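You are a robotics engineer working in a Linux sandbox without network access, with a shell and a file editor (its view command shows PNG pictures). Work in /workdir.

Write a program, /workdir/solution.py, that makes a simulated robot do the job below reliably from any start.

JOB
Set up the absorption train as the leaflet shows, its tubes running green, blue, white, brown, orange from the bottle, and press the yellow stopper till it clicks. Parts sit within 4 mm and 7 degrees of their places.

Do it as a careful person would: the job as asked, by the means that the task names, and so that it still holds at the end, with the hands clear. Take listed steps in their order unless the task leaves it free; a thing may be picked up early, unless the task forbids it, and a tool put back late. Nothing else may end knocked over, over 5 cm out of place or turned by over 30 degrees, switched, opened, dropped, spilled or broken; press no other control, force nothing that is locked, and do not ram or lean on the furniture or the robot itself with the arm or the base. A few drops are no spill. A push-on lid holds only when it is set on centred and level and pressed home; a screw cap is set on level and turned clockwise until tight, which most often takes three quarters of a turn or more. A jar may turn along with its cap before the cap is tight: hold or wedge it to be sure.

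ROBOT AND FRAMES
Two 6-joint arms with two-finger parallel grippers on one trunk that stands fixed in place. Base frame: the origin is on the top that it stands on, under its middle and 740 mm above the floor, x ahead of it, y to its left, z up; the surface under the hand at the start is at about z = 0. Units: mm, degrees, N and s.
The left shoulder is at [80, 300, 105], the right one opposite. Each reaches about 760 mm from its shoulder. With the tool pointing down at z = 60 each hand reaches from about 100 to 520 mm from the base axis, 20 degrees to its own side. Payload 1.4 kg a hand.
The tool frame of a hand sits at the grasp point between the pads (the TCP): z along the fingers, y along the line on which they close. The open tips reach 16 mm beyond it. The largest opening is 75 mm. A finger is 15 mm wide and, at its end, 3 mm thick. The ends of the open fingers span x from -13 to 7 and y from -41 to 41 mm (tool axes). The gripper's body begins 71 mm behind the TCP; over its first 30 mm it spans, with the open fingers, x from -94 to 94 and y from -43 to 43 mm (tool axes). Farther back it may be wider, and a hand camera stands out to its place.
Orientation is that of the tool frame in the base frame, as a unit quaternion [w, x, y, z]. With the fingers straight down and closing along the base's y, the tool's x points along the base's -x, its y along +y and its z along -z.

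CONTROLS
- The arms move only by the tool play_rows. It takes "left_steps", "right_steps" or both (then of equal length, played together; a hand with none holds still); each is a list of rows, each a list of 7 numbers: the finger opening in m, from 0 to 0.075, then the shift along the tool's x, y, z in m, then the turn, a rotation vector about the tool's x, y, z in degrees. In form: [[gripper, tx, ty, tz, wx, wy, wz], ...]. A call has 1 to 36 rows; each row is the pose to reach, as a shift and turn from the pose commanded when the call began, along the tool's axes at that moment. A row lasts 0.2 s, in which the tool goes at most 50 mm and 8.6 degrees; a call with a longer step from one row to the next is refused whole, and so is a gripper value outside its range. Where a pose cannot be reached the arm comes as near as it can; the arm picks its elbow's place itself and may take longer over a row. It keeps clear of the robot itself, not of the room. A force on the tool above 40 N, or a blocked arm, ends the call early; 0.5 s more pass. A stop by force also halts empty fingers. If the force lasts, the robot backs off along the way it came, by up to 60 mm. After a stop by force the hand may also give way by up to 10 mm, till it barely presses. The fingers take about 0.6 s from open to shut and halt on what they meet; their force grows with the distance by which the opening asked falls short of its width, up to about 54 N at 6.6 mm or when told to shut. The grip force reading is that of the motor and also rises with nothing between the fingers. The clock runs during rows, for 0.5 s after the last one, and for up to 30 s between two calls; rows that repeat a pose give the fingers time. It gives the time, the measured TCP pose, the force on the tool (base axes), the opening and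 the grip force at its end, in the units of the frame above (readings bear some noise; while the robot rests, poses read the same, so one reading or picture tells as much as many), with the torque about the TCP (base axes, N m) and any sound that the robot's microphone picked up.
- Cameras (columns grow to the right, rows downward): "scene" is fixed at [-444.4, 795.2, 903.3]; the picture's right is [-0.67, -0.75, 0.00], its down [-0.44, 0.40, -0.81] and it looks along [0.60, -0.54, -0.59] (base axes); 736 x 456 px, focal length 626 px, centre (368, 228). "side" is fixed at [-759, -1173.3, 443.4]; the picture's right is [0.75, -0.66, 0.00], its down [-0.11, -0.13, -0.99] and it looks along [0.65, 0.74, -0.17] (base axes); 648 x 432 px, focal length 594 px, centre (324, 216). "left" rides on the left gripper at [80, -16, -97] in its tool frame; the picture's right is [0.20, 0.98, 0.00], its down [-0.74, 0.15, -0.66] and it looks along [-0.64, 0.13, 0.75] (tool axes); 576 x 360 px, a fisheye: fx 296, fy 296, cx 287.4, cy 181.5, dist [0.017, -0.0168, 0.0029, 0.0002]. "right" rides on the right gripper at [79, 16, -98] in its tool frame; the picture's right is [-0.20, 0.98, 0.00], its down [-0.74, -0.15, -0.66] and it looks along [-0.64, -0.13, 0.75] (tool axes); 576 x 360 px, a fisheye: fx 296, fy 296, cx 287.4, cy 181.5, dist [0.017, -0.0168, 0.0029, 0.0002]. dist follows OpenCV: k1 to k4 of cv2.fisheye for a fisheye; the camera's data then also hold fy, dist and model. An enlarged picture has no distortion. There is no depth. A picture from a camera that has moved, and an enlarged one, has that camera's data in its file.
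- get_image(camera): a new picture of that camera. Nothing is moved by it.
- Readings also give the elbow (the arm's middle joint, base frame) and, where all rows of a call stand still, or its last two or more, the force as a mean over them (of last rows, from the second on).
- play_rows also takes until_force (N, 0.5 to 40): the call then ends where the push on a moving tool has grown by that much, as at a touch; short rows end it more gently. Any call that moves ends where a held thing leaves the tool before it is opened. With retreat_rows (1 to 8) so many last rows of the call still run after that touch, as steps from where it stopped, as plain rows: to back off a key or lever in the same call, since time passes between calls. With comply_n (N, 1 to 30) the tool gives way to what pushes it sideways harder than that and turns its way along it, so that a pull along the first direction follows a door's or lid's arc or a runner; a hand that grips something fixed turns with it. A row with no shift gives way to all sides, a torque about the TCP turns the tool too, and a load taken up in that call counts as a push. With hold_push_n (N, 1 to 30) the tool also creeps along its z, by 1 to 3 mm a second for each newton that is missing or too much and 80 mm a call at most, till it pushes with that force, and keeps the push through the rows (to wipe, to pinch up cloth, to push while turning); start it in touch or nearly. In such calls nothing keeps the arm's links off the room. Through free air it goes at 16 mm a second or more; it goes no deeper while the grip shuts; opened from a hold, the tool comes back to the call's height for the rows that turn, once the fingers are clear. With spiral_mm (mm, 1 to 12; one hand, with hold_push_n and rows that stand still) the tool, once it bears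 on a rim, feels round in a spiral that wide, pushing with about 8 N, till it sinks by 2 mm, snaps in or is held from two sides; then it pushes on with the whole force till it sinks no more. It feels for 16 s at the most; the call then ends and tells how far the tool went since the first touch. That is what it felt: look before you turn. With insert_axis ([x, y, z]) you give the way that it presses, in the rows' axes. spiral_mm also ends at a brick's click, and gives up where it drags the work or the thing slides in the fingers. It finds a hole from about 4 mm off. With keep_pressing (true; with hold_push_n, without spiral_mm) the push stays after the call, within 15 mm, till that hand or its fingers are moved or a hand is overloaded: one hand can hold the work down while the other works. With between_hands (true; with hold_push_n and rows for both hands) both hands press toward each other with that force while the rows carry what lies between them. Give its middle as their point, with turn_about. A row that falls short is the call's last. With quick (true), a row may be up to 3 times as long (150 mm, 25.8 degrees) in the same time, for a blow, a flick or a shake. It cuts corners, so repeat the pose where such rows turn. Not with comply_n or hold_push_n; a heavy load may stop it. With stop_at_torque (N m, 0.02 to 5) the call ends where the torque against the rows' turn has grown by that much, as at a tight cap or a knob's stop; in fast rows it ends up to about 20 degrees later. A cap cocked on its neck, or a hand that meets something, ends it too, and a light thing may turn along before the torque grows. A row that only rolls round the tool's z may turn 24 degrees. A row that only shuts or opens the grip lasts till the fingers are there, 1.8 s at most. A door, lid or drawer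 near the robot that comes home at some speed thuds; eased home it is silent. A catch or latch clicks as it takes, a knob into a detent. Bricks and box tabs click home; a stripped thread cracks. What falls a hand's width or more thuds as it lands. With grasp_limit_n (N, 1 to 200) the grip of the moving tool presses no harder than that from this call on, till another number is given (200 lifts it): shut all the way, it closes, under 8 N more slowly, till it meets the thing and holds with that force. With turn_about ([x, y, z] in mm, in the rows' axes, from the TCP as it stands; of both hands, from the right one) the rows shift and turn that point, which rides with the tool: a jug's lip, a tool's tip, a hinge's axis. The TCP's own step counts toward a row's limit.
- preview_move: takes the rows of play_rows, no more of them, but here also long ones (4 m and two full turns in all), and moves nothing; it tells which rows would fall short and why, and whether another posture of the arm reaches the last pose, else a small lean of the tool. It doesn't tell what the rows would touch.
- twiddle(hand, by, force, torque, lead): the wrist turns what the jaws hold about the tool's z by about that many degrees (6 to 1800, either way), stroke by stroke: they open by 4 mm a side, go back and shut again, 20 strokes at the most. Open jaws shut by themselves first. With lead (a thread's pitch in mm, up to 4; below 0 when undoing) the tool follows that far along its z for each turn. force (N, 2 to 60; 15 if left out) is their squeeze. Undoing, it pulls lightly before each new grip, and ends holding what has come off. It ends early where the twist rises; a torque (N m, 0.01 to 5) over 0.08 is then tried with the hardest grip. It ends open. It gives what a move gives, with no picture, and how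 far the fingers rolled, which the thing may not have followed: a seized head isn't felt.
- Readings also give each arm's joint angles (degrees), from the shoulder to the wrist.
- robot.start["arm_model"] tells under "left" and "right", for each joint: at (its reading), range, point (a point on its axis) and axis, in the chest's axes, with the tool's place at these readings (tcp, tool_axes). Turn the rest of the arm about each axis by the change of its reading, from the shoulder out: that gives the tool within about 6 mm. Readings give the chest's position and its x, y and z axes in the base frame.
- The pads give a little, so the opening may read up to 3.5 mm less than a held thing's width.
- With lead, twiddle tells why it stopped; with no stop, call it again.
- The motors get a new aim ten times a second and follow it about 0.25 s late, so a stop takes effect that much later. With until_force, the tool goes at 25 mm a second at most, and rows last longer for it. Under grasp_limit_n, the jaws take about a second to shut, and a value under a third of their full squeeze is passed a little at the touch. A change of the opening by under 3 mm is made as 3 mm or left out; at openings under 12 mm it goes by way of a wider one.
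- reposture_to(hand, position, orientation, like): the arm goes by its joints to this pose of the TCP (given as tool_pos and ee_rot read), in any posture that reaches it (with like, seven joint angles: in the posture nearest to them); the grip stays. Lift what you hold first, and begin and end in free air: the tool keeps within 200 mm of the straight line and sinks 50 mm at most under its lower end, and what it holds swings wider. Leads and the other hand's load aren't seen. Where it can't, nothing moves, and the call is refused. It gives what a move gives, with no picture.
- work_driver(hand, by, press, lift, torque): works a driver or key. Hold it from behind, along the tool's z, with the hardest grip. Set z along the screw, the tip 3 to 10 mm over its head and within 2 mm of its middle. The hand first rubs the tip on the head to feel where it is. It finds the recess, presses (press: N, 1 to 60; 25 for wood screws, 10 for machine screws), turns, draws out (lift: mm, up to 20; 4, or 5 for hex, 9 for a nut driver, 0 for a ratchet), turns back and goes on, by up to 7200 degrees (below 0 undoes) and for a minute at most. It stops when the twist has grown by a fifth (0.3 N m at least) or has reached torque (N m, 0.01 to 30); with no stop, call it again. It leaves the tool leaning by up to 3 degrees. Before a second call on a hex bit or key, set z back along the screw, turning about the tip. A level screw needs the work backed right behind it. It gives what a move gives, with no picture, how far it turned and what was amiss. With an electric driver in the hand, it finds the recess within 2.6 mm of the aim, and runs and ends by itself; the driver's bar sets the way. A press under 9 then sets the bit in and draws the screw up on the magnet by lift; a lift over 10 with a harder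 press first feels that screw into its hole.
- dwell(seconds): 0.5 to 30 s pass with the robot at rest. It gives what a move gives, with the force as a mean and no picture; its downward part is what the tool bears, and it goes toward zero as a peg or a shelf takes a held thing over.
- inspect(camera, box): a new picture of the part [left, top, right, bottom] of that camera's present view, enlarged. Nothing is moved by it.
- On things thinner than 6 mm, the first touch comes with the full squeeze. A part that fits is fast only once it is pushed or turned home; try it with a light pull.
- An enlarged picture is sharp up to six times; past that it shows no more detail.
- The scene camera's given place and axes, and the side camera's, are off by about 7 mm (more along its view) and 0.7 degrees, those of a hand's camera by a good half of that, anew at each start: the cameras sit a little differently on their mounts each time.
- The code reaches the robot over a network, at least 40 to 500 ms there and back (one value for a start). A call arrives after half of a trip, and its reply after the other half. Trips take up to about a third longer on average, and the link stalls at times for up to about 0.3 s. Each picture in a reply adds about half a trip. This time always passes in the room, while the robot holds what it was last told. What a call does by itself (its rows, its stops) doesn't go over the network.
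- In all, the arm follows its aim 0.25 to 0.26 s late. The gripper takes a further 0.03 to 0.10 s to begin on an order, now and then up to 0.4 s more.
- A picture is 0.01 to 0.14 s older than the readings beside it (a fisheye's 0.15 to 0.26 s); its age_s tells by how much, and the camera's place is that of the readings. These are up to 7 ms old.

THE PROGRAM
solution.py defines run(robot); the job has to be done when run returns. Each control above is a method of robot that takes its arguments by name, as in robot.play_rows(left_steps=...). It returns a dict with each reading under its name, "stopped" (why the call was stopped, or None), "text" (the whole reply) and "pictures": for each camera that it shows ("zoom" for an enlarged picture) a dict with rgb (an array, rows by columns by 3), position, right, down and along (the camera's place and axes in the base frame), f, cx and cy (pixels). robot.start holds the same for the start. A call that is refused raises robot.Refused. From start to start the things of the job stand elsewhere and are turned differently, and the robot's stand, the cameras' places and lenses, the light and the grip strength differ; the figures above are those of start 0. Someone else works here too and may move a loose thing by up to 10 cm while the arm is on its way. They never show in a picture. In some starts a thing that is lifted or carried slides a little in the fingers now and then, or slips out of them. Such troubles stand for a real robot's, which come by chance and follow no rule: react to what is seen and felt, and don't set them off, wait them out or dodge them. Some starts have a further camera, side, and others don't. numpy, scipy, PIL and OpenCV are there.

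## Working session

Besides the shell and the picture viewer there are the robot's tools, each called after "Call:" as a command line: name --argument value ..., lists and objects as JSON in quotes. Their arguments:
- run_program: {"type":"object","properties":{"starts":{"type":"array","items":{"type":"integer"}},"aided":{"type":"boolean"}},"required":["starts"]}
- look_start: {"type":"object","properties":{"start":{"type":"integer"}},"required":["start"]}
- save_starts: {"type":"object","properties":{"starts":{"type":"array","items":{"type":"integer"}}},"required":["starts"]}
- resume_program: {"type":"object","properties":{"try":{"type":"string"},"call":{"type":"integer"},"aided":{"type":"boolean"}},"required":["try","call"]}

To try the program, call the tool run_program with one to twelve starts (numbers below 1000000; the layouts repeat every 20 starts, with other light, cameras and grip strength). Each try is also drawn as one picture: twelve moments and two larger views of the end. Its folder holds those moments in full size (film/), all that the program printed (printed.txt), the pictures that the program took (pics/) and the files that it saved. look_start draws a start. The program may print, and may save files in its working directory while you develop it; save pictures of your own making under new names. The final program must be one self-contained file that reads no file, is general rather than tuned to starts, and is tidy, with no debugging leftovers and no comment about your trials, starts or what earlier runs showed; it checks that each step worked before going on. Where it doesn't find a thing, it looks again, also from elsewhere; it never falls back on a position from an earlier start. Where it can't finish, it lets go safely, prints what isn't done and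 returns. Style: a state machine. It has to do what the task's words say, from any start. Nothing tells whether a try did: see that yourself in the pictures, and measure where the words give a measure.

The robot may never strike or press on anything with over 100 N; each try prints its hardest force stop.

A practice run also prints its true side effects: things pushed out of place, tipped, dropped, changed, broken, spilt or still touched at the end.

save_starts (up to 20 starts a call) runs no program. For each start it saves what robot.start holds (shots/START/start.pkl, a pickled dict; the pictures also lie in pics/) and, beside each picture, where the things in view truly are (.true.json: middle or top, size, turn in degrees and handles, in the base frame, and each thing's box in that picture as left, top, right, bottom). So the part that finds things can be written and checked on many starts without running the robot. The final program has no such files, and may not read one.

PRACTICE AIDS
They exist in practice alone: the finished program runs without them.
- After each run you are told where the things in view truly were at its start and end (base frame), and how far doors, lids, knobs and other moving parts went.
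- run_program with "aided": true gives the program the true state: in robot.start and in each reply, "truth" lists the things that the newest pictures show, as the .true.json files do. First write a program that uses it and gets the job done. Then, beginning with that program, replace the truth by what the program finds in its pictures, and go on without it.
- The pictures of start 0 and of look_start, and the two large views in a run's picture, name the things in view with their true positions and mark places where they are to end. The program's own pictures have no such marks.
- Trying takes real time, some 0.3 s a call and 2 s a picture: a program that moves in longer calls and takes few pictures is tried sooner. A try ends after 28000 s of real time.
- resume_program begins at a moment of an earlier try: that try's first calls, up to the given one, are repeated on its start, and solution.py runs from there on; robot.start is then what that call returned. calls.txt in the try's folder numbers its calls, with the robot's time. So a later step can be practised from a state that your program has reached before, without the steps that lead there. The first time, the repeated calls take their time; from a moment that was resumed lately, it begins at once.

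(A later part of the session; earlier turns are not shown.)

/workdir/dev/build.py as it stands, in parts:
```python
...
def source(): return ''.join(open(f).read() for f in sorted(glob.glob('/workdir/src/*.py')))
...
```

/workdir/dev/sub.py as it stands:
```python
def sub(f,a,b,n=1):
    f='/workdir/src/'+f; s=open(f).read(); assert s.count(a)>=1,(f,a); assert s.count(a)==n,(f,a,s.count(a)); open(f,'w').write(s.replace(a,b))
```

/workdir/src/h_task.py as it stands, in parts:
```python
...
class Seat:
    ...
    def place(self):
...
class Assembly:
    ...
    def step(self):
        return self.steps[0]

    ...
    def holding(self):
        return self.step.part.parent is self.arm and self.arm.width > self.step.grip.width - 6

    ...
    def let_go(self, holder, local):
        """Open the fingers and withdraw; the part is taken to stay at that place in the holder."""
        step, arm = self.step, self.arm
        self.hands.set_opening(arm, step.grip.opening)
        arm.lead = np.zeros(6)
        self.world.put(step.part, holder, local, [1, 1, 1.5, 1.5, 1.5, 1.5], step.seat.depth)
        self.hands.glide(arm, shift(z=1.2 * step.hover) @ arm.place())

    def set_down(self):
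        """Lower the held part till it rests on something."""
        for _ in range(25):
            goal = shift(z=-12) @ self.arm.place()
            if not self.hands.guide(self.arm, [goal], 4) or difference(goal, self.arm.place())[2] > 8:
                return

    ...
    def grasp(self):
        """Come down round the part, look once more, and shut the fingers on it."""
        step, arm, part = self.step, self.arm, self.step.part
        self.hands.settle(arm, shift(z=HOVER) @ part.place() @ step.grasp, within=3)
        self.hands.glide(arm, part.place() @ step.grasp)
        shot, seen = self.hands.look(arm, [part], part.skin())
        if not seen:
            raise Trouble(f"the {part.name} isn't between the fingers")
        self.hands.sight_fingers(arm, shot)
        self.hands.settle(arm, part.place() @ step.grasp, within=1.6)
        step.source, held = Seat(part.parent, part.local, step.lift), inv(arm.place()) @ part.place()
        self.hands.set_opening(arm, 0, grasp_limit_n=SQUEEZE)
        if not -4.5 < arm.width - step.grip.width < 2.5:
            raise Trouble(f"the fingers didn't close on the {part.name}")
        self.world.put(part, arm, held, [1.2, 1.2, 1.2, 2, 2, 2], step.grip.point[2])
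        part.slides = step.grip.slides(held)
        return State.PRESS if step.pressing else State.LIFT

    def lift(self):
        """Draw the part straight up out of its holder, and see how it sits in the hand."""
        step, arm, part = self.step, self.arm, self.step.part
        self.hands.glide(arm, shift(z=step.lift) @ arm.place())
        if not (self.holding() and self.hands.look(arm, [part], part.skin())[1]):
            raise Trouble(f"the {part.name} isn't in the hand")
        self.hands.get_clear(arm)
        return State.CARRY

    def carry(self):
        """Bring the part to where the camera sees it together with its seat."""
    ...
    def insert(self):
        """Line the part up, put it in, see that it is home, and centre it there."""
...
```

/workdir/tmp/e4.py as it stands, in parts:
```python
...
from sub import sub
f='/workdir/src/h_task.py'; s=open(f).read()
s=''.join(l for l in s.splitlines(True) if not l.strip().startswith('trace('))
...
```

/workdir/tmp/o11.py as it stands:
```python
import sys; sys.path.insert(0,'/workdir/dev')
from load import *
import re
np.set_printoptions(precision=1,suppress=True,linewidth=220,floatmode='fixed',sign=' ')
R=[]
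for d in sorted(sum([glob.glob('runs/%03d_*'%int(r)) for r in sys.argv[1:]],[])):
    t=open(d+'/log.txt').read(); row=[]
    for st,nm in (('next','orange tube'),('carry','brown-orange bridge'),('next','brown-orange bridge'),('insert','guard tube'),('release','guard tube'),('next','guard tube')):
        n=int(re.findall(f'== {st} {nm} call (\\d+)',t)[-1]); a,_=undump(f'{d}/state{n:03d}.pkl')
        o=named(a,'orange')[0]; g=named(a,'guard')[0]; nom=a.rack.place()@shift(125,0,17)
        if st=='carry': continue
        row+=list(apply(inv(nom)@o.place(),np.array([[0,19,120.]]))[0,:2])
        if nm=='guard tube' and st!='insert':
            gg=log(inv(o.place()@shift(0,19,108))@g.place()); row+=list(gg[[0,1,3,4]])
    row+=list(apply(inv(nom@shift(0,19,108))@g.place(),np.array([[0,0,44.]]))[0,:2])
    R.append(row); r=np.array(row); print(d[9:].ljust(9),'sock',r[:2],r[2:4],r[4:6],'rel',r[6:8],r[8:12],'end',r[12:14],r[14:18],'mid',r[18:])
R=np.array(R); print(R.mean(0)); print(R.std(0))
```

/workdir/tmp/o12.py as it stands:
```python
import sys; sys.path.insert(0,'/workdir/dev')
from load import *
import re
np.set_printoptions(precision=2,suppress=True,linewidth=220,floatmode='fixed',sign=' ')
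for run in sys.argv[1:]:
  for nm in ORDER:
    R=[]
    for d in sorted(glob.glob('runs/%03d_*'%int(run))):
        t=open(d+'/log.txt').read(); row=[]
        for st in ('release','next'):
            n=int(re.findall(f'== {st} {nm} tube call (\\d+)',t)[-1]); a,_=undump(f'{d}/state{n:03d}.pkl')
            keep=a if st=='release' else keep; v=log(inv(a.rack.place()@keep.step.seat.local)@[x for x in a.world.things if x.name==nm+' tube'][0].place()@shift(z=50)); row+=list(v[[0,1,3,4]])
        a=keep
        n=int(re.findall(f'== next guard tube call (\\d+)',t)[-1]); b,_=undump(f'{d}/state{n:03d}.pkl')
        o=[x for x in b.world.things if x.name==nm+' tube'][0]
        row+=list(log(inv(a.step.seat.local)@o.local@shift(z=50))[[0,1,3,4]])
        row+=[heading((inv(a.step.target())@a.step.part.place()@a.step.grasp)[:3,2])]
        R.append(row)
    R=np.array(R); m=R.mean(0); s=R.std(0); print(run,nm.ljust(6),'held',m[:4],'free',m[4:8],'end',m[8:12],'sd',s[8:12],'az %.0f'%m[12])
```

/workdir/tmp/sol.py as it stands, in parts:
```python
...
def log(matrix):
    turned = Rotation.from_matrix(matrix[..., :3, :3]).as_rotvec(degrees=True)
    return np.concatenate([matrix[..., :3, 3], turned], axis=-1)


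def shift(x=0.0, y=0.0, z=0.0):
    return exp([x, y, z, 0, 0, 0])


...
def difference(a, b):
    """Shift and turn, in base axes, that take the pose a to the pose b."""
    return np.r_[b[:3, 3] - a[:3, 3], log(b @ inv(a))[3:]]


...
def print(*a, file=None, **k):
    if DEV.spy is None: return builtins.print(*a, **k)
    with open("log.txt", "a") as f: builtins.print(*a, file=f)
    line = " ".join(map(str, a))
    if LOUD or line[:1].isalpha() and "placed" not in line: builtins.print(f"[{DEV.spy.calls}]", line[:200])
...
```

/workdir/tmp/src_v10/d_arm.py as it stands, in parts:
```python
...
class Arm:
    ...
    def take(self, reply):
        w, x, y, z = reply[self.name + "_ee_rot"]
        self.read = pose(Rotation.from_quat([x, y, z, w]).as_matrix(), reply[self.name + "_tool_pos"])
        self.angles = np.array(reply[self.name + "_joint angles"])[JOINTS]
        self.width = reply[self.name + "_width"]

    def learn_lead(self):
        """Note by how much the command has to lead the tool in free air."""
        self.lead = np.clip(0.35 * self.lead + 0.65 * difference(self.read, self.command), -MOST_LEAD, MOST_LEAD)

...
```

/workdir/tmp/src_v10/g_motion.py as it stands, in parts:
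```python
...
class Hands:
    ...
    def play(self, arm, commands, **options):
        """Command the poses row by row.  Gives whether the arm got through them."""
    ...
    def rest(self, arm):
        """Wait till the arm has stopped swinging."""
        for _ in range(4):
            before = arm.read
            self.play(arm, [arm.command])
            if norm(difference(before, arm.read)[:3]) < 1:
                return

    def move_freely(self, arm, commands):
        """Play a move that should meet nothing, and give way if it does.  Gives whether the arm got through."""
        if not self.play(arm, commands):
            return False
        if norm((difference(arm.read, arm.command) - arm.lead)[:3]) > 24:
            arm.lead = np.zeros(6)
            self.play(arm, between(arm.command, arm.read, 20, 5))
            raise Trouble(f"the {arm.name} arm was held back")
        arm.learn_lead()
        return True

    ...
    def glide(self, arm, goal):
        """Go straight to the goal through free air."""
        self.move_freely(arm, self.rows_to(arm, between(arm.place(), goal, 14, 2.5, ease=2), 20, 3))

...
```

Call:
run_program --starts '[139,136,132,127,142,137]'

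```text
start 139: the program ran to its end; ended at 781 s after 526 calls; force stops 0; side effects: none; picture: runs/058_start139/film.png
truly, at the start (base frame, mm): absorption rack middle [297.0, 73.0, 41.0], turned -89.0 degrees; two-necked bottle middle [270.0, 395.0, 64.0], turned -91.0 degrees; green absorption tube middle [391.0, 348.0, 63.0], turned -91.0 degrees; blue absorption tube middle [392.0, 486.0, 63.0], turned -91.0 degrees; white absorption tube middle [390.0, 302.0, 63.0], turned -91.0 degrees; brown absorption tube middle [392.0, 440.0, 63.0], turned -91.0 degrees; orange absorption tube middle [391.0, 394.0, 63.0], turned -91.0 degrees; glass bridge middle [265.0, -178.0, 30.0], turned -89.0 degrees; glass bridge middle [266.0, -294.0, 30.0], turned -89.0 degrees; glass bridge middle [325.0, -177.0, 30.0], turned -89.0 degrees; glass bridge middle [326.0, -293.0, 30.0], turned -89.0 degrees; glass bridge middle [385.0, -176.0, 30.0], turned -89.0 degrees; guard tube middle [446.0, -284.0, 49.0], turned -89.0 degrees; dropping funnel middle [445.0, -184.0, 57.0], turned -89.0 degrees; funnel stopper middle [386.0, -292.0, 21.0], turned 91.0 degrees; bridge tray middle [350.0, -235.0, 9.0], turned -89.0 degrees
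truly, at the end (base frame, mm): absorption rack middle [297.0, 73.0, 41.0], turned -89.0 degrees; two-necked bottle middle [294.0, 198.0, 77.0], turned -89.0 degrees; green absorption tube middle [295.0, 148.0, 76.0], turned -88.0 degrees; blue absorption tube middle [296.0, 98.0, 76.0], turned -89.0 degrees; white absorption tube middle [297.0, 48.0, 76.0], turned -89.0 degrees; brown absorption tube middle [298.0, -2.0, 76.0], turned -89.0 degrees; orange absorption tube middle [300.0, -51.0, 76.0], turned -89.0 degrees; glass bridge middle [275.0, 173.0, 150.0], turned -89.0 degrees; glass bridge middle [315.0, 124.0, 150.0], turned -88.0 degrees; glass bridge middle [278.0, 73.0, 150.0], turned -88.0 degrees; glass bridge middle [318.0, 24.0, 150.0], turned -88.0 degrees; glass bridge middle [281.0, -26.0, 151.0], turned -88.0 degrees; guard tube middle [321.0, -49.0, 169.0], turned -86.0 degrees; dropping funnel middle [313.0, 198.0, 177.0], turned -88.0 degrees; funnel stopper middle [313.0, 198.0, 233.0], turned 123.0 degrees; absorption tube tray middle [340.0, 395.0, 27.0], turned -91.0 degrees
[476] lift: the left arm was held back
[481] retry: the left arm was held back
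[519] PRESS {'heard': 'snap'}
[526] real 106.217557578

start 136: the program ran to its end; ended at 914 s after 519 calls; force stops 0; side effects: none; picture: runs/058_start136/film.png
truly, at the start (base frame, mm): absorption rack middle [301.0, 172.0, 41.0], turned -92.0 degrees; two-necked bottle middle [262.0, 483.0, 64.0], turned -91.0 degrees; green absorption tube middle [382.0, 434.0, 63.0], turned -91.0 degrees; blue absorption tube middle [385.0, 572.0, 63.0], turned -91.0 degrees; white absorption tube middle [381.0, 388.0, 63.0], turned -91.0 degrees; brown absorption tube middle [384.0, 526.0, 63.0], turned -91.0 degrees; orange absorption tube middle [383.0, 480.0, 63.0], turned -91.0 degrees; glass bridge middle [270.0, -102.0, 30.0], turned -90.0 degrees; glass bridge middle [270.0, -218.0, 30.0], turned -90.0 degrees; glass bridge middle [330.0, -102.0, 30.0], turned -90.0 degrees; glass bridge middle [330.0, -218.0, 30.0], turned -90.0 degrees; glass bridge middle [390.0, -102.0, 30.0], turned -90.0 degrees; guard tube middle [450.0, -210.0, 49.0], turned -90.0 degrees; dropping funnel middle [450.0, -110.0, 57.0], turned -90.0 degrees; funnel stopper middle [390.0, -218.0, 21.0], turned 90.0 degrees; bridge tray middle [355.0, -160.0, 9.0], turned -90.0 degrees
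truly, at the end (base frame, mm): absorption rack middle [301.0, 172.0, 41.0], turned -92.0 degrees; two-necked bottle middle [306.0, 298.0, 77.0], turned -92.0 degrees; green absorption tube middle [304.0, 247.0, 76.0], turned -92.0 degrees; blue absorption tube middle [302.0, 198.0, 76.0], turned -92.0 degrees; white absorption tube middle [301.0, 148.0, 76.0], turned -92.0 degrees; brown absorption tube middle [298.0, 98.0, 76.0], turned -92.0 degrees; orange absorption tube middle [297.0, 48.0, 76.0], turned -92.0 degrees; glass bridge middle [286.0, 274.0, 150.0], turned -92.0 degrees; glass bridge middle [323.0, 222.0, 150.0], turned -92.0 degrees; glass bridge middle [283.0, 173.0, 150.0], turned -92.0 degrees; glass bridge middle [319.0, 122.0, 150.0], turned -93.0 degrees; glass bridge middle [279.0, 74.0, 150.0], turned -91.0 degrees; guard tube middle [317.0, 48.0, 169.0], turned -92.0 degrees; dropping funnel middle [325.0, 297.0, 177.0], turned -88.0 degrees; funnel stopper middle [325.0, 297.0, 233.0], turned 88.0 degrees; absorption tube tray middle [332.0, 481.0, 27.0], turned -91.0 degrees
[512] PRESS {'heard': 'snap'}
[519] real 99.007032932

start 132: the program ran to its end; ended at 848 s after 535 calls; force stops 0; side effects: none; picture: runs/058_start132/film.png
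truly, at the start (base frame, mm): absorption rack middle [306.0, 105.0, 41.0], turned -90.0 degrees; two-necked bottle middle [289.0, 435.0, 64.0], turned -89.0 degrees; green absorption tube middle [411.0, 391.0, 63.0], turned -89.0 degrees; blue absorption tube middle [409.0, 529.0, 63.0], turned -89.0 degrees; white absorption tube middle [412.0, 345.0, 63.0], turned -89.0 degrees; brown absorption tube middle [409.0, 483.0, 63.0], turned -89.0 degrees; orange absorption tube middle [410.0, 437.0, 63.0], turned -89.0 degrees; glass bridge middle [270.0, -152.0, 30.0], turned -90.0 degrees; glass bridge middle [270.0, -268.0, 30.0], turned -90.0 degrees; glass bridge middle [330.0, -152.0, 30.0], turned -90.0 degrees; glass bridge middle [330.0, -268.0, 30.0], turned -90.0 degrees; glass bridge middle [390.0, -152.0, 30.0], turned -90.0 degrees; guard tube middle [450.0, -260.0, 49.0], turned -90.0 degrees; dropping funnel middle [450.0, -160.0, 57.0], turned -90.0 degrees; funnel stopper middle [390.0, -268.0, 21.0], turned 90.0 degrees; bridge tray middle [355.0, -210.0, 9.0], turned -90.0 degrees
truly, at the end (base frame, mm): absorption rack middle [306.0, 105.0, 41.0], turned -90.0 degrees; two-necked bottle middle [308.0, 231.0, 77.0], turned -90.0 degrees; green absorption tube middle [307.0, 180.0, 76.0], turned -90.0 degrees; blue absorption tube middle [307.0, 130.0, 76.0], turned -90.0 degrees; white absorption tube middle [307.0, 81.0, 76.0], turned -90.0 degrees; brown absorption tube middle [306.0, 30.0, 76.0], turned -91.0 degrees; orange absorption tube middle [306.0, -20.0, 76.0], turned -90.0 degrees; glass bridge middle [289.0, 206.0, 150.0], turned -90.0 degrees; glass bridge middle [326.0, 155.0, 150.0], turned -90.0 degrees; glass bridge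 middle [287.0, 105.0, 150.0], turned -90.0 degrees; glass bridge middle [326.0, 55.0, 150.0], turned -90.0 degrees; glass bridge middle [287.0, 6.0, 150.0], turned -90.0 degrees; guard tube middle [326.0, -19.0, 169.0], turned -93.0 degrees; dropping funnel middle [327.0, 230.0, 177.0], turned -89.0 degrees; funnel stopper middle [327.0, 230.0, 233.0], turned 86.0 degrees; absorption tube tray middle [359.0, 436.0, 27.0], turned -89.0 degrees
[116] LIFT {'stopped': 'stopped in row 6 (left hand): the held thing left the tool; the commanded pose is now the measured one'}
[116] lift: the blue tube isn't in the hand
[528] PRESS {'heard': 'snap'}
[535] real 109.50789259

start 127: the program ran to its end; ended at 709 s after 517 calls; force stops 0; side effects: none; picture: runs/058_start127/film.png
truly, at the start (base frame, mm): absorption rack middle [268.0, 158.0, 41.0], turned -96.0 degrees; two-necked bottle middle [222.0, 478.0, 64.0], turned -92.0 degrees; green absorption tube middle [342.0, 429.0, 63.0], turned -92.0 degrees; blue absorption tube middle [345.0, 566.0, 63.0], turned -92.0 degrees; white absorption tube middle [340.0, 383.0, 63.0], turned -92.0 degrees; brown absorption tube middle [344.0, 520.0, 63.0], turned -92.0 degrees; orange absorption tube middle [343.0, 474.0, 63.0], turned -92.0 degrees; glass bridge middle [220.0, -102.0, 30.0], turned -90.0 degrees; glass bridge middle [220.0, -218.0, 30.0], turned -90.0 degrees; glass bridge middle [280.0, -102.0, 30.0], turned -90.0 degrees; glass bridge middle [280.0, -218.0, 30.0], turned -90.0 degrees; glass bridge middle [340.0, -102.0, 30.0], turned -90.0 degrees; guard tube middle [400.0, -210.0, 49.0], turned -90.0 degrees; dropping funnel middle [400.0, -110.0, 57.0], turned -90.0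 degrees; funnel stopper middle [340.0, -218.0, 21.0], turned 90.0 degrees; bridge tray middle [305.0, -160.0, 9.0], turned -90.0 degrees
truly, at the end (base frame, mm): absorption rack middle [268.0, 158.0, 41.0], turned -96.0 degrees; two-necked bottle middle [281.0, 282.0, 77.0], turned -96.0 degrees; green absorption tube middle [276.0, 233.0, 76.0], turned -96.0 degrees; blue absorption tube middle [270.0, 183.0, 76.0], turned -96.0 degrees; white absorption tube middle [265.0, 134.0, 76.0], turned -96.0 degrees; brown absorption tube middle [260.0, 84.0, 76.0], turned -96.0 degrees; orange absorption tube middle [255.0, 34.0, 76.0], turned -96.0 degrees; glass bridge middle [260.0, 259.0, 150.0], turned -95.0 degrees; glass bridge middle [293.0, 206.0, 150.0], turned -96.0 degrees; glass bridge middle [250.0, 160.0, 151.0], turned -96.0 degrees; glass bridge middle [283.0, 107.0, 150.0], turned -96.0 degrees; glass bridge middle [239.0, 61.0, 151.0], turned -96.0 degrees; guard tube middle [274.0, 33.0, 169.0], turned -95.0 degrees; dropping funnel middle [301.0, 280.0, 177.0], turned -99.0 degrees; funnel stopper middle [301.0, 280.0, 233.0], turned 84.0 degrees; absorption tube tray middle [292.0, 476.0, 27.0], turned -92.0 degrees
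[510] PRESS {'heard': 'snap'}
[517] real 95.168007264

start 142: the program ran to its end; ended at 884 s after 522 calls; force stops 0; side effects: none; picture: runs/058_start142/film.png
truly, at the start (base frame, mm): absorption rack middle [298.0, 64.0, 41.0], turned -92.0 degrees; two-necked bottle middle [281.0, 399.0, 64.0], turned -93.0 degrees; green absorption tube middle [400.0, 348.0, 63.0], turned -93.0 degrees; blue absorption tube middle [407.0, 485.0, 63.0], turned -93.0 degrees; white absorption tube middle [398.0, 302.0, 63.0], turned -93.0 degrees; brown absorption tube middle [405.0, 439.0, 63.0], turned -93.0 degrees; orange absorption tube middle [402.0, 393.0, 63.0], turned -93.0 degrees; glass bridge middle [270.0, -202.0, 30.0], turned -90.0 degrees; glass bridge middle [270.0, -318.0, 30.0], turned -90.0 degrees; glass bridge middle [330.0, -202.0, 30.0], turned -90.0 degrees; glass bridge middle [330.0, -318.0, 30.0], turned -90.0 degrees; glass bridge middle [390.0, -202.0, 30.0], turned -90.0 degrees; guard tube middle [450.0, -310.0, 49.0], turned -90.0 degrees; dropping funnel middle [450.0, -210.0, 57.0], turned -90.0 degrees; funnel stopper middle [390.0, -318.0, 21.0], turned 90.0 degrees; bridge tray middle [355.0, -260.0, 9.0], turned -90.0 degrees
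truly, at the end (base frame, mm): absorption rack middle [298.0, 64.0, 41.0], turned -92.0 degrees; two-necked bottle middle [302.0, 189.0, 77.0], turned -92.0 degrees; green absorption tube middle [300.0, 139.0, 76.0], turned -92.0 degrees; blue absorption tube middle [299.0, 89.0, 76.0], turned -92.0 degrees; white absorption tube middle [298.0, 39.0, 76.0], turned -92.0 degrees; brown absorption tube middle [296.0, -11.0, 76.0], turned -92.0 degrees; orange absorption tube middle [295.0, -61.0, 76.0], turned -92.0 degrees; glass bridge middle [282.0, 164.0, 150.0], turned -93.0 degrees; glass bridge middle [318.0, 113.0, 151.0], turned 90.0 degrees; glass bridge middle [279.0, 65.0, 150.0], turned -91.0 degrees; glass bridge middle [317.0, 14.0, 150.0], turned -92.0 degrees; glass bridge middle [277.0, -34.0, 151.0], turned -91.0 degrees; guard tube middle [316.0, -59.0, 169.0], turned -89.0 degrees; dropping funnel middle [321.0, 188.0, 177.0], turned -91.0 degrees; funnel stopper middle [321.0, 188.0, 233.0], turned 90.0 degrees; absorption tube tray middle [351.0, 396.0, 27.0], turned -93.0 degrees
[323] insert: the bottle-green bridge doesn't go in
[515] PRESS {'heard': 'snap'}
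[522] real 98.682561509

start 137: the program ran to its end; ended at 907 s after 492 calls; force stops 0; side effects: none; picture: runs/058_start137/film.png
truly, at the start (base frame, mm): absorption rack middle [264.0, 3.0, 41.0], turned -86.0 degrees; two-necked bottle middle [216.0, 336.0, 64.0], turned -93.0 degrees; green absorption tube middle [336.0, 283.0, 63.0], turned -92.0 degrees; blue absorption tube middle [342.0, 422.0, 63.0], turned -93.0 degrees; white absorption tube middle [334.0, 237.0, 63.0], turned -93.0 degrees; brown absorption tube middle [340.0, 376.0, 63.0], turned -93.0 degrees; orange absorption tube middle [338.0, 331.0, 63.0], turned -93.0 degrees; glass bridge middle [220.0, -252.0, 30.0], turned -90.0 degrees; glass bridge middle [220.0, -368.0, 30.0], turned -90.0 degrees; glass bridge middle [280.0, -252.0, 30.0], turned -90.0 degrees; glass bridge middle [280.0, -368.0, 30.0], turned -90.0 degrees; glass bridge middle [340.0, -252.0, 30.0], turned -90.0 degrees; guard tube middle [400.0, -360.0, 49.0], turned -90.0 degrees; dropping funnel middle [400.0, -260.0, 57.0], turned -90.0 degrees; funnel stopper middle [340.0, -368.0, 21.0], turned 90.0 degrees; absorption tube tray middle [287.0, 333.0, 27.0], turned -93.0 degrees
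truly, at the end (base frame, mm): absorption rack middle [264.0, 3.0, 41.0], turned -86.0 degrees; two-necked bottle middle [255.0, 128.0, 77.0], turned -86.0 degrees; green absorption tube middle [259.0, 78.0, 76.0], turned -86.0 degrees; blue absorption tube middle [263.0, 28.0, 76.0], turned -86.0 degrees; white absorption tube middle [266.0, -22.0, 76.0], turned -86.0 degrees; brown absorption tube middle [270.0, -71.0, 76.0], turned -86.0 degrees; orange absorption tube middle [274.0, -121.0, 76.0], turned -86.0 degrees; glass bridge middle [238.0, 102.0, 150.0], turned -85.0 degrees; glass bridge middle [280.0, 55.0, 150.0], turned 95.0 degrees; glass bridge middle [246.0, 2.0, 151.0], turned -85.0 degrees; glass bridge middle [289.0, -45.0, 150.0], turned 94.0 degrees; glass bridge middle [254.0, -97.0, 151.0], turned -85.0 degrees; guard tube middle [295.0, -118.0, 169.0], turned -90.0 degrees; dropping funnel middle [274.0, 130.0, 177.0], turned -85.0 degrees; funnel stopper middle [274.0, 130.0, 233.0], turned 95.0 degrees; absorption tube tray middle [287.0, 333.0, 27.0], turned -93.0 degrees
[485] PRESS {'heard': 'snap'}
[492] real 88.76665968
```

```bash
cd /workdir && python3 tmp/o12.py 58; python3 tmp/o11.py 58 | tail -8 | cut -c1-10,112-; awk '/== approach stopper/,/== carry stopper/' runs/058_start139/log.txt | cut -c1-150 | head -60; grep -B7 "bridge doesn't go in" runs/058_start142/log.txt | cut -c1-125
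```

```text
58 green  held [ 0.46  0.03  0.07 -0.14] free [ 0.11 -0.07 -0.08  0.06] end [ 0.05  0.21 -0.43 -0.13] sd [ 0.11  0.16  0.70  0.27] az 71
58 blue   held [ 0.31 -0.08  0.04 -0.18] free [ 0.02 -0.18  0.02 -0.40] end [-0.21  0.20 -0.47 -0.26] sd [ 0.13  0.18  0.29  0.29] az 85
58 white  held [-0.22  0.05  0.02 -0.12] free [-0.18 -0.11 -0.18  0.00] end [-0.13  0.09 -0.24 -0.08] sd [ 0.10  0.06  0.31  0.24] az 42
58 brown  held [-0.16  0.05 -0.14 -0.05] free [-0.13  0.03 -0.50 -0.28] end [-0.23  0.08 -0.65 -0.19] sd [ 0.17  0.05  0.36  0.30] az 72
58 orange held [-0.63 -0.12  0.03 -0.11] free [-0.19 -0.03 -0.15 -0.47] end [-0.21  0.12  0.13 -0.46] sd [ 0.13  0.07  0.40  0.22] az 59
start127  -0.4  1.7  0.7] mid [-0.5 -1.4]
start132   0.4  0.6  0.0] mid [-1.3 -1.7]
start136   0.6  0.1 -0.1] mid [-1.1  0.4]
start137  .4] [-0.5  0.7  0.8 -0.2] mid [-0.6  0.7]
start139   0.9  0.1 -0.4] mid [-1.9  0.5]
start142   0.4  0.5 -0.3] mid [-1.8  0.5]
[-0.8 19.2
[ 0.5  0.4
== approach stopper call 459 t=687.3
  way 22 6 2.1s [12. 22.]
  (461) l n=38 at [ 373.9 -282.9   67.9] lag [ 2.4  2.7  0.5  0.3  0.1 -0.3] F [-4.2  7.6 -1. ] w 34.0 g 0.1   
  (462) l n=1 at [ 374.6 -284.    67.7] lag [ 3.   1.6  0.5 -0.1 -0.1 -0.2] F [ 4.3 -8.6  0.9] w 34.0 g 0.0   
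  (463) l n=1 at [ 373.8 -283.2   64. ] lag [ 2.2  2.2 -3.4  0.3 -0.  -0.1] F [ 0.6 -0.4  0.5] w 34.0 g 0.0   
  (464) l n=1 at [ 373.8 -283.3   64. ] lag [ 2.2  2.2 -3.4  0.3 -0.  -0.1] F [ 1.2 -0.8  0.4] w 34.0 g 0.0   
    [465] l tray 0.96 d=[ 1.3 -1.  -0.6 -0.   0.   0. ]
    [465] l stopper 0.92 d=[-0.  -0.   0.   0.   0.1  0.1]
   grasp az -59 tilt 52 point [ 0.  0. 23.]
== grasp stopper call 465 t=702.5
  (466) l n=3 at [ 371.8 -286.8   68.9] lag [ 1.3  0.3  3.1 -0.3 -0.4 -0.4] F [ 3.9 -5.7  0.6] w 34.0 g 0.0   
  (467) l n=3 at [ 371.  -285.1   62.7] lag [ 0.4  0.9 -1.1 -0.1  0.  -0.3] F [-0.3 -2.4 -0.4] w 34.0 g 0.0   
  (468) l n=3 at [ 371.7 -284.2   61.2] lag [ 0.4  1.7 -4.6  0.1  0.1 -0.2] F [-2.9  5.5 -1.5] w 34.0 g 0.1   
  (469) l n=3 at [ 371.9 -285.6   68.1] lag [ 0.4  1.  -0.5 -0.4  0.1 -0.2] F [-1.7  2.1 -1.4] w 34.0 g 0.2   
  (470) l n=5 at [ 371.2 -286.4   40.1] lag [-0.3  0.   3.  -0.2  0.  -0.3] F [ 3.1 -4.8  1.1] w 34.0 g 0.1   
  (471) l n=1 at [ 371.2 -286.4   39.2] lag [-0.2  0.   2.1 -0.1  0.1 -0.3] F [ 0.3 -0.4  0. ] w 34.0 g 0.0   
    [472] l stopper 0.83 d=[ 0.2 -0.1 -0.5 -0.   0.1 -0. ]
    [472] l fingers 0.87 d=[ 0. -0.  0. -0.  0. -0.]
  (473) l n=3 at [ 371.5 -285.5   35.2] lag [-0.6  0.   1.  -0.   0.1 -0.2] F [-0.6 -1.3  1.1] w 34.0 g 0.1   
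  (474) l n=3 at [ 371.1 -284.7   30.8] lag [-1.   0.7 -3.4  0.1 -0.2 -0.4] F [ 1.5 -2.1 -0.6] w 19.7 g 48.3 {'grasp_limit_n': 50}  
== lift stopper call 474 t=713.9
  (475) l n=5 at [ 366.2 -276.    37.2] lag [ -5.1   8.3 -23.2   3.4   1.6  -0.5] F [-4.3  8.4 -3.2] w 19.7 g 49.1   
  (476) l n=2 at [ 366.6 -273.1   31.2] lag [ 0.4  2.8 -6.2  0.6  0.6  0.1] F [-3.8  8.2 -1.9] w 19.7 g 49.2   
lift: the left arm was held back
== retry stopper call 476 t=716.8
  (477) l n=1 at [ 365.5 -273.9   31.5] lag [-0.7  2.  -5.9  0.6  0.4 -0.1] F [ 0.3  1.7 -0.5] w 19.7 g 49.1   
  (478) l n=1 at [ 365.5 -273.9   31.5] lag [-0.7  2.  -5.9  0.6  0.4 -0.1] F [-0.8  2.  -0.3] w 19.7 g 48.8   
    [479] l stopper 0.67 d=[ 2.1  0.7  4.5  1.5 -4.  -0.9]
  (480) l n=5 at [ 361.6 -265.3   38.4] lag [ -3.7   8.1 -23.8   3.2   1.8   0.1] F [-5.5  9.5 -4.6] w 19.7 g 48.6   
  (481) l n=2 at [ 360.  -263.5   33.1] lag [-1.6  1.7 -5.4  0.5  0.3 -0. ] F [ 3.8 -7.1  2.5] w 19.7 g 49.0   
retry: the left arm was held back
== retry stopper call 481 t=721.8
  (482) l n=1 at [ 360.6 -263.2   32.2] lag [-0.9  2.  -6.4  0.6  0.4  0. ] F [ 2.1 -2.1  0.8] w 19.7 g 49.0   
  (483) l n=1 at [ 360.6 -263.2   32.2] lag [-0.9  2.  -6.4  0.6  0.4  0. ] F [ 1.1 -1.7  1. ] w 19.7 g 48.9   
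    [484] l stopper 0.67 d=[ 0.6  0.2  0.   2.1 -3.8  0.5]
  (485) l n=4 at [ 360.6 -262.6   39.4] lag [  0.    0.5 -12.9   0.5   0.4  -0. ] F [-3.6  7.3 -4.1] w 19.7 g 48.6   
== carry stopper call 485 t=725.6
== approach stopper call 503 t=751.4
  way 22 1 0.0s [17.7 18.5]
  (504) l n=5 at [298.3 202.1 279.4] lag [-0.  -1.  -2.1 -0.   0.3 -0.5] F [ 2.1 -1.2  2.8] w 34.3 g 0.1   
  (505) l n=1 at [298.2 202.2 279. ] lag [-0.1 -0.9 -2.5 -0.   0.4 -0.5] F [ 1.  -0.4  0.2] w 34.3 g 0.0   
    [506] l rack 0.00 d=[ 0.  0.  0.  0. -0.  0.]
    [506] l bottle 0.00 d=[-0.  0.  0.  0. -0.  0.]
    [506] l funnel 0.77 d=[-0.7  0.1  0.3 -0.  -0.  -0.2]
    [506] l stopper 0.89 d=[ 0.1  0.3  0.1  1.2 -1.1 -0.2]
   grasp az -50 tilt 39 point [ 0.  0. 23.]
== grasp stopper call 506 t=755.1
  (507) l n=5 at [297.9 205.1 251.1] lag [ 0.2  0.4 -1.2  0.3  0.5 -0.1] F [0.2 0.  2. ] w 34.3 g 0.0   
  (508) l n=1 at [297.9 205.1 251.1] lag [ 0.2  0.4 -1.2  0.3  0.5 -0.1] F [0.5 0.3 0.7] w 34.3 g 0.1   
    [509] l stopper 0.89 d=[ 0.  -0.2  0.2 -0.7  0.7 -0.1]
    [509] l fingers 0.82 d=[ 0. -0. -0. -0.  0. -0.]
  (510) l n=3 at [297.6 203.8 250.4] lag [-0.1  0.3 -1.4 -0.1 -0.1  0.2] F [0.6 0.6 0.5] w 34.3 g 0.0   
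  (511) l n=3 at [297.4 203.3 250.4] lag [-0.3 -0.2 -1.4 -0.1 -0.2  0.1] F [0.7 0.2 0.9] w 17.6 g 45.9 {'grasp_limit_n': 50}  
== press stopper call 511 t=761.4
  (512) l n=4 at [297.2 205.1 249.1] lag [11.6 -4.7 17.4 -2.2 -5.4 -0.8] F [ 0.9 -0.2  6.4] w 17.6 g 46.5   
  (513) l n=2 at [296.8 204.3 248.5] lag [15.3 -6.8 22.7 -2.7 -7.  -0.9] F [0.4 0.  8.6] w 17.6 g 46.0   
  (514) l n=2 at [295.9 204.3 248. ] lag [18.4 -8.5 28.  -3.3 -9.1 -1. ] F [1.4 1.9 9.5] w 17.6 g 45.6   
  (515) l n=2 at [295.9 205.3 247.5] lag [ 22.   -9.2  32.9  -3.9 -10.7  -1. ] F [-0.4  1.3 11. ] w 17.6 g 46.1   
  (516) l n=2 at [295.6 204.8 246.7] lag [ 25.5 -10.9  37.3  -4.4 -12.4  -1.2] F [ 1.2  0.  13.7] w 17.6 g 46.6   
  (517) l n=2 at [296.4 204.9 243.9] lag [ 29.9 -12.3  39.7  -4.9 -13.6  -1.1] F [ 0.1  0.7 13.8] w 17.6 g 46.5   
  (318) r n=3 at [283.4 156.3 178.3] lag [ 0.5 -2.6 -3.  -0.9  0.1 -0. ] F [ 1.   0.9 -0.3] w 11.2 g 54.0   
  (319) r n=3 at [285.1 156.6 180.1] lag [ 1.8 -2.3 -4.3 -0.9  0.1 -0.2] F [5.4 6.3 3.2] w 11.2 g 54.2   
  (320) r n=3 at [283.1 156.6 181.9] lag [ 0.5 -2.1 -4.4 -0.8  0.  -0.3] F [3.1 4.9 2.7] w 11.1 g 53.4   
  (321) r n=3 at [283.5 157.4 184.8] lag [ 0.3 -1.1 -2.3 -0.5 -0.2 -0.2] F [-0.6 -0.8 -0.8] w 11.0 g 54.4   
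  (322) r n=3 at [284.7 156.1 184.1] lag [ 1.2 -1.7 -1.7 -0.2  0.  -0.1] F [3.9 5.2 2.7] w 11.1 g 54.1   
  (323) r n=5 at [283.5 157.6 174.7] lag [ 0.5 -0.4  7.3  0.6 -0.3 -0.1] F [0.4 0.9 4. ] w 11.3 g 54.9   
  lower_in False 6.8
insert: the bottle-green bridge doesn't go in
```

```bash
cd /workdir && cat > tmp/o13.py <<'E'
import re,glob,sys,numpy as np,collections
np.set_printoptions(precision=1,suppress=True,linewidth=200)
D=collections.defaultdict(list); S=[]
for d in sorted(sum([glob.glob('runs/%03d_*'%int(r)) for r in sys.argv[1:]],[])):
    t=open(d+'/log.txt').read()
    for m in re.finditer(r'== grasp (.*?) call \d+(.*?)(?===)',t,re.S):
        rows=re.findall(r'n=(\d+) at \[(.*?)\] lag .* w ([\d.]+) g [\d.]+ (\{.grasp)?',m[2])
        if not rows or not rows[-1][3]: continue
        a,b=[np.array(r[1].split(),float) for r in rows[-2:]]
        k=m[1].split()[-1] if 'guard' not in m[1] else 'guard'
        D[k].append(np.r_[float(rows[-1][2]),(b-a)[2],np.hypot(*(b-a)[:2]),len(rows)])
for k,v in D.items():
    v=np.array(v); q=[0,2,16,50,84,98,100]
    print(k.ljust(8),len(v),'w',np.percentile(v[:,0],q),'dz',np.percentile(v[:,1],q),'dxy',np.percentile(v[:,2],q[3:]),'calls %.1f'%v[:,3].mean())
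print(sorted(round(x[0],1) for x in D['bottle']))
E
python3 tmp/o13.py 47 49 53 54 55 56 57 58
```

```text
bottle   68 w [39.4 39.4 39.5 39.6 39.7 61.6 61.6] dz [-2.1 -1.9 -0.9 -0.3  0.   0.3  0.6] dxy [0.5 0.9 1.2 1.3] calls 4.4
tube     335 w [19.1 19.2 19.3 19.6 20.  20.1 20.2] dz [-2.4 -1.7 -0.8 -0.2  0.1  0.9  2. ] dxy [0.4 0.9 1.4 2. ] calls 3.9
bridge   325 w [10.8 11.  11.  11.2 11.2 11.4 11.6] dz [-2.9 -1.8 -0.9 -0.2  0.2  1.2  3.1] dxy [0.5 0.9 1.5 2.4] calls 4.5
guard    65 w [16.4 16.4 16.6 16.6 16.8 16.8 16.8] dz [-3.1 -1.7 -1.  -0.2  0.4  1.7  1.9] dxy [0.5 0.9 1.3 1.5] calls 5.2
funnel   65 w [32.3 32.4 32.4 32.6 32.8 32.9 32.9] dz [-3.4 -2.9 -1.  -0.1  0.6  3.   4. ] dxy [0.7 1.  1.6 2.6] calls 5.4
stopper  129 w [14.2 16.9 17.3 17.4 17.6 17.6 19.7] dz [-4.8 -2.7 -0.8 -0.1  0.4  2.3  2.9] dxy [0.6 1.1 1.5 1.6] calls 4.3
[np.float64(39.4), np.float64(39.4), np.float64(39.4), np.float64(39.4), np.float64(39.4), np.float64(39.4), np.float64(39.4), np.float64(39.4), np.float64(39.5), np.float64(39.5), np.float64(39.5), np.float64(39.5), np.float64(39.5), np.float64(39.5), np.float64(39.5), np.float64(39.5), np.float64(39.5), np.float64(39.5), np.float64(39.5), np.float64(39.5), np.float64(39.5), np.float64(39.5), np.float64(39.5), np.float64(39.5), np.float64(39.5), np.float64(39.5), np.float64(39.5), np.float64(39.5), np.float64(39.5), np.float64(39.6), np.float64(39.6), np.float64(39.6), np.float64(39.6), np.float64(39.6), np.float64(39.6), np.float64(39.6), np.float64(39.6), np.float64(39.6), np.float64(39.6), np.float64(39.6), np.float64(39.6), np.float64(39.6), np.float64(39.6), np.float64(39.6), np.float64(39.6), np.float64(39.6), np.float64(39.6), np.float64(39.6), np.float64(39.6), np.float64(39.6), np.float64(39.6), np.float64(39.6), np.float64(39.6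), np.float64(39.6), np.float64(39.6), np.float64(39.6), np.float64(39.7), np.float64(39.7), np.float64(39.7), np.float64(39.7), np.float64(39.7), np.float64(39.7), np.float64(39.8), np.float64(39.8), np.float64(61.4), np.float64(61.6), np.float64(61.6), np.float64(61.6)]
```

```bash
cd /workdir && python3 - <<'E'
import sys; sys.path.insert(0,'dev')
from sub import sub
sub('g_motion.py','''        for _ in range(4):
            before = arm.read
            self.play(arm, [arm.command])
            if norm(difference(before, arm.read)[:3]) < 1:
                return
''','''        for _ in range(4):
            if not arm.still:
                before = arm.read
                self.play(arm, [arm.command])
                arm.still = norm(difference(before, arm.read)[:3]) < 1
''')
sub('g_motion.py','''was held back")
        arm.learn_lead()''','''was held back")
        self.rest(arm)
        arm.learn_lead()''')
sub('d_arm.py','''        self.width = reply[self.name + "_width"]
''','''        self.width, self.still = reply[self.name + "_width"], False
''')
sub('h_task.py','step.grip.width < 2.5:','step.grip.width < 1:')
sub('h_task.py','''        self.hands.glide(arm, shift(z=step.lift) @ arm.place())
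        if not (self.holding()''','''        try:
            self.hands.glide(arm, shift(z=step.lift) @ arm.place())
        except Trouble:
            self.set_down()
            self.let_go(step.source.holder, step.source.local)
            raise
        if not (self.holding()''')
E
awk 'length>120' src/*.py; python3 dev/build.py tail
```

```text
(no output)
```

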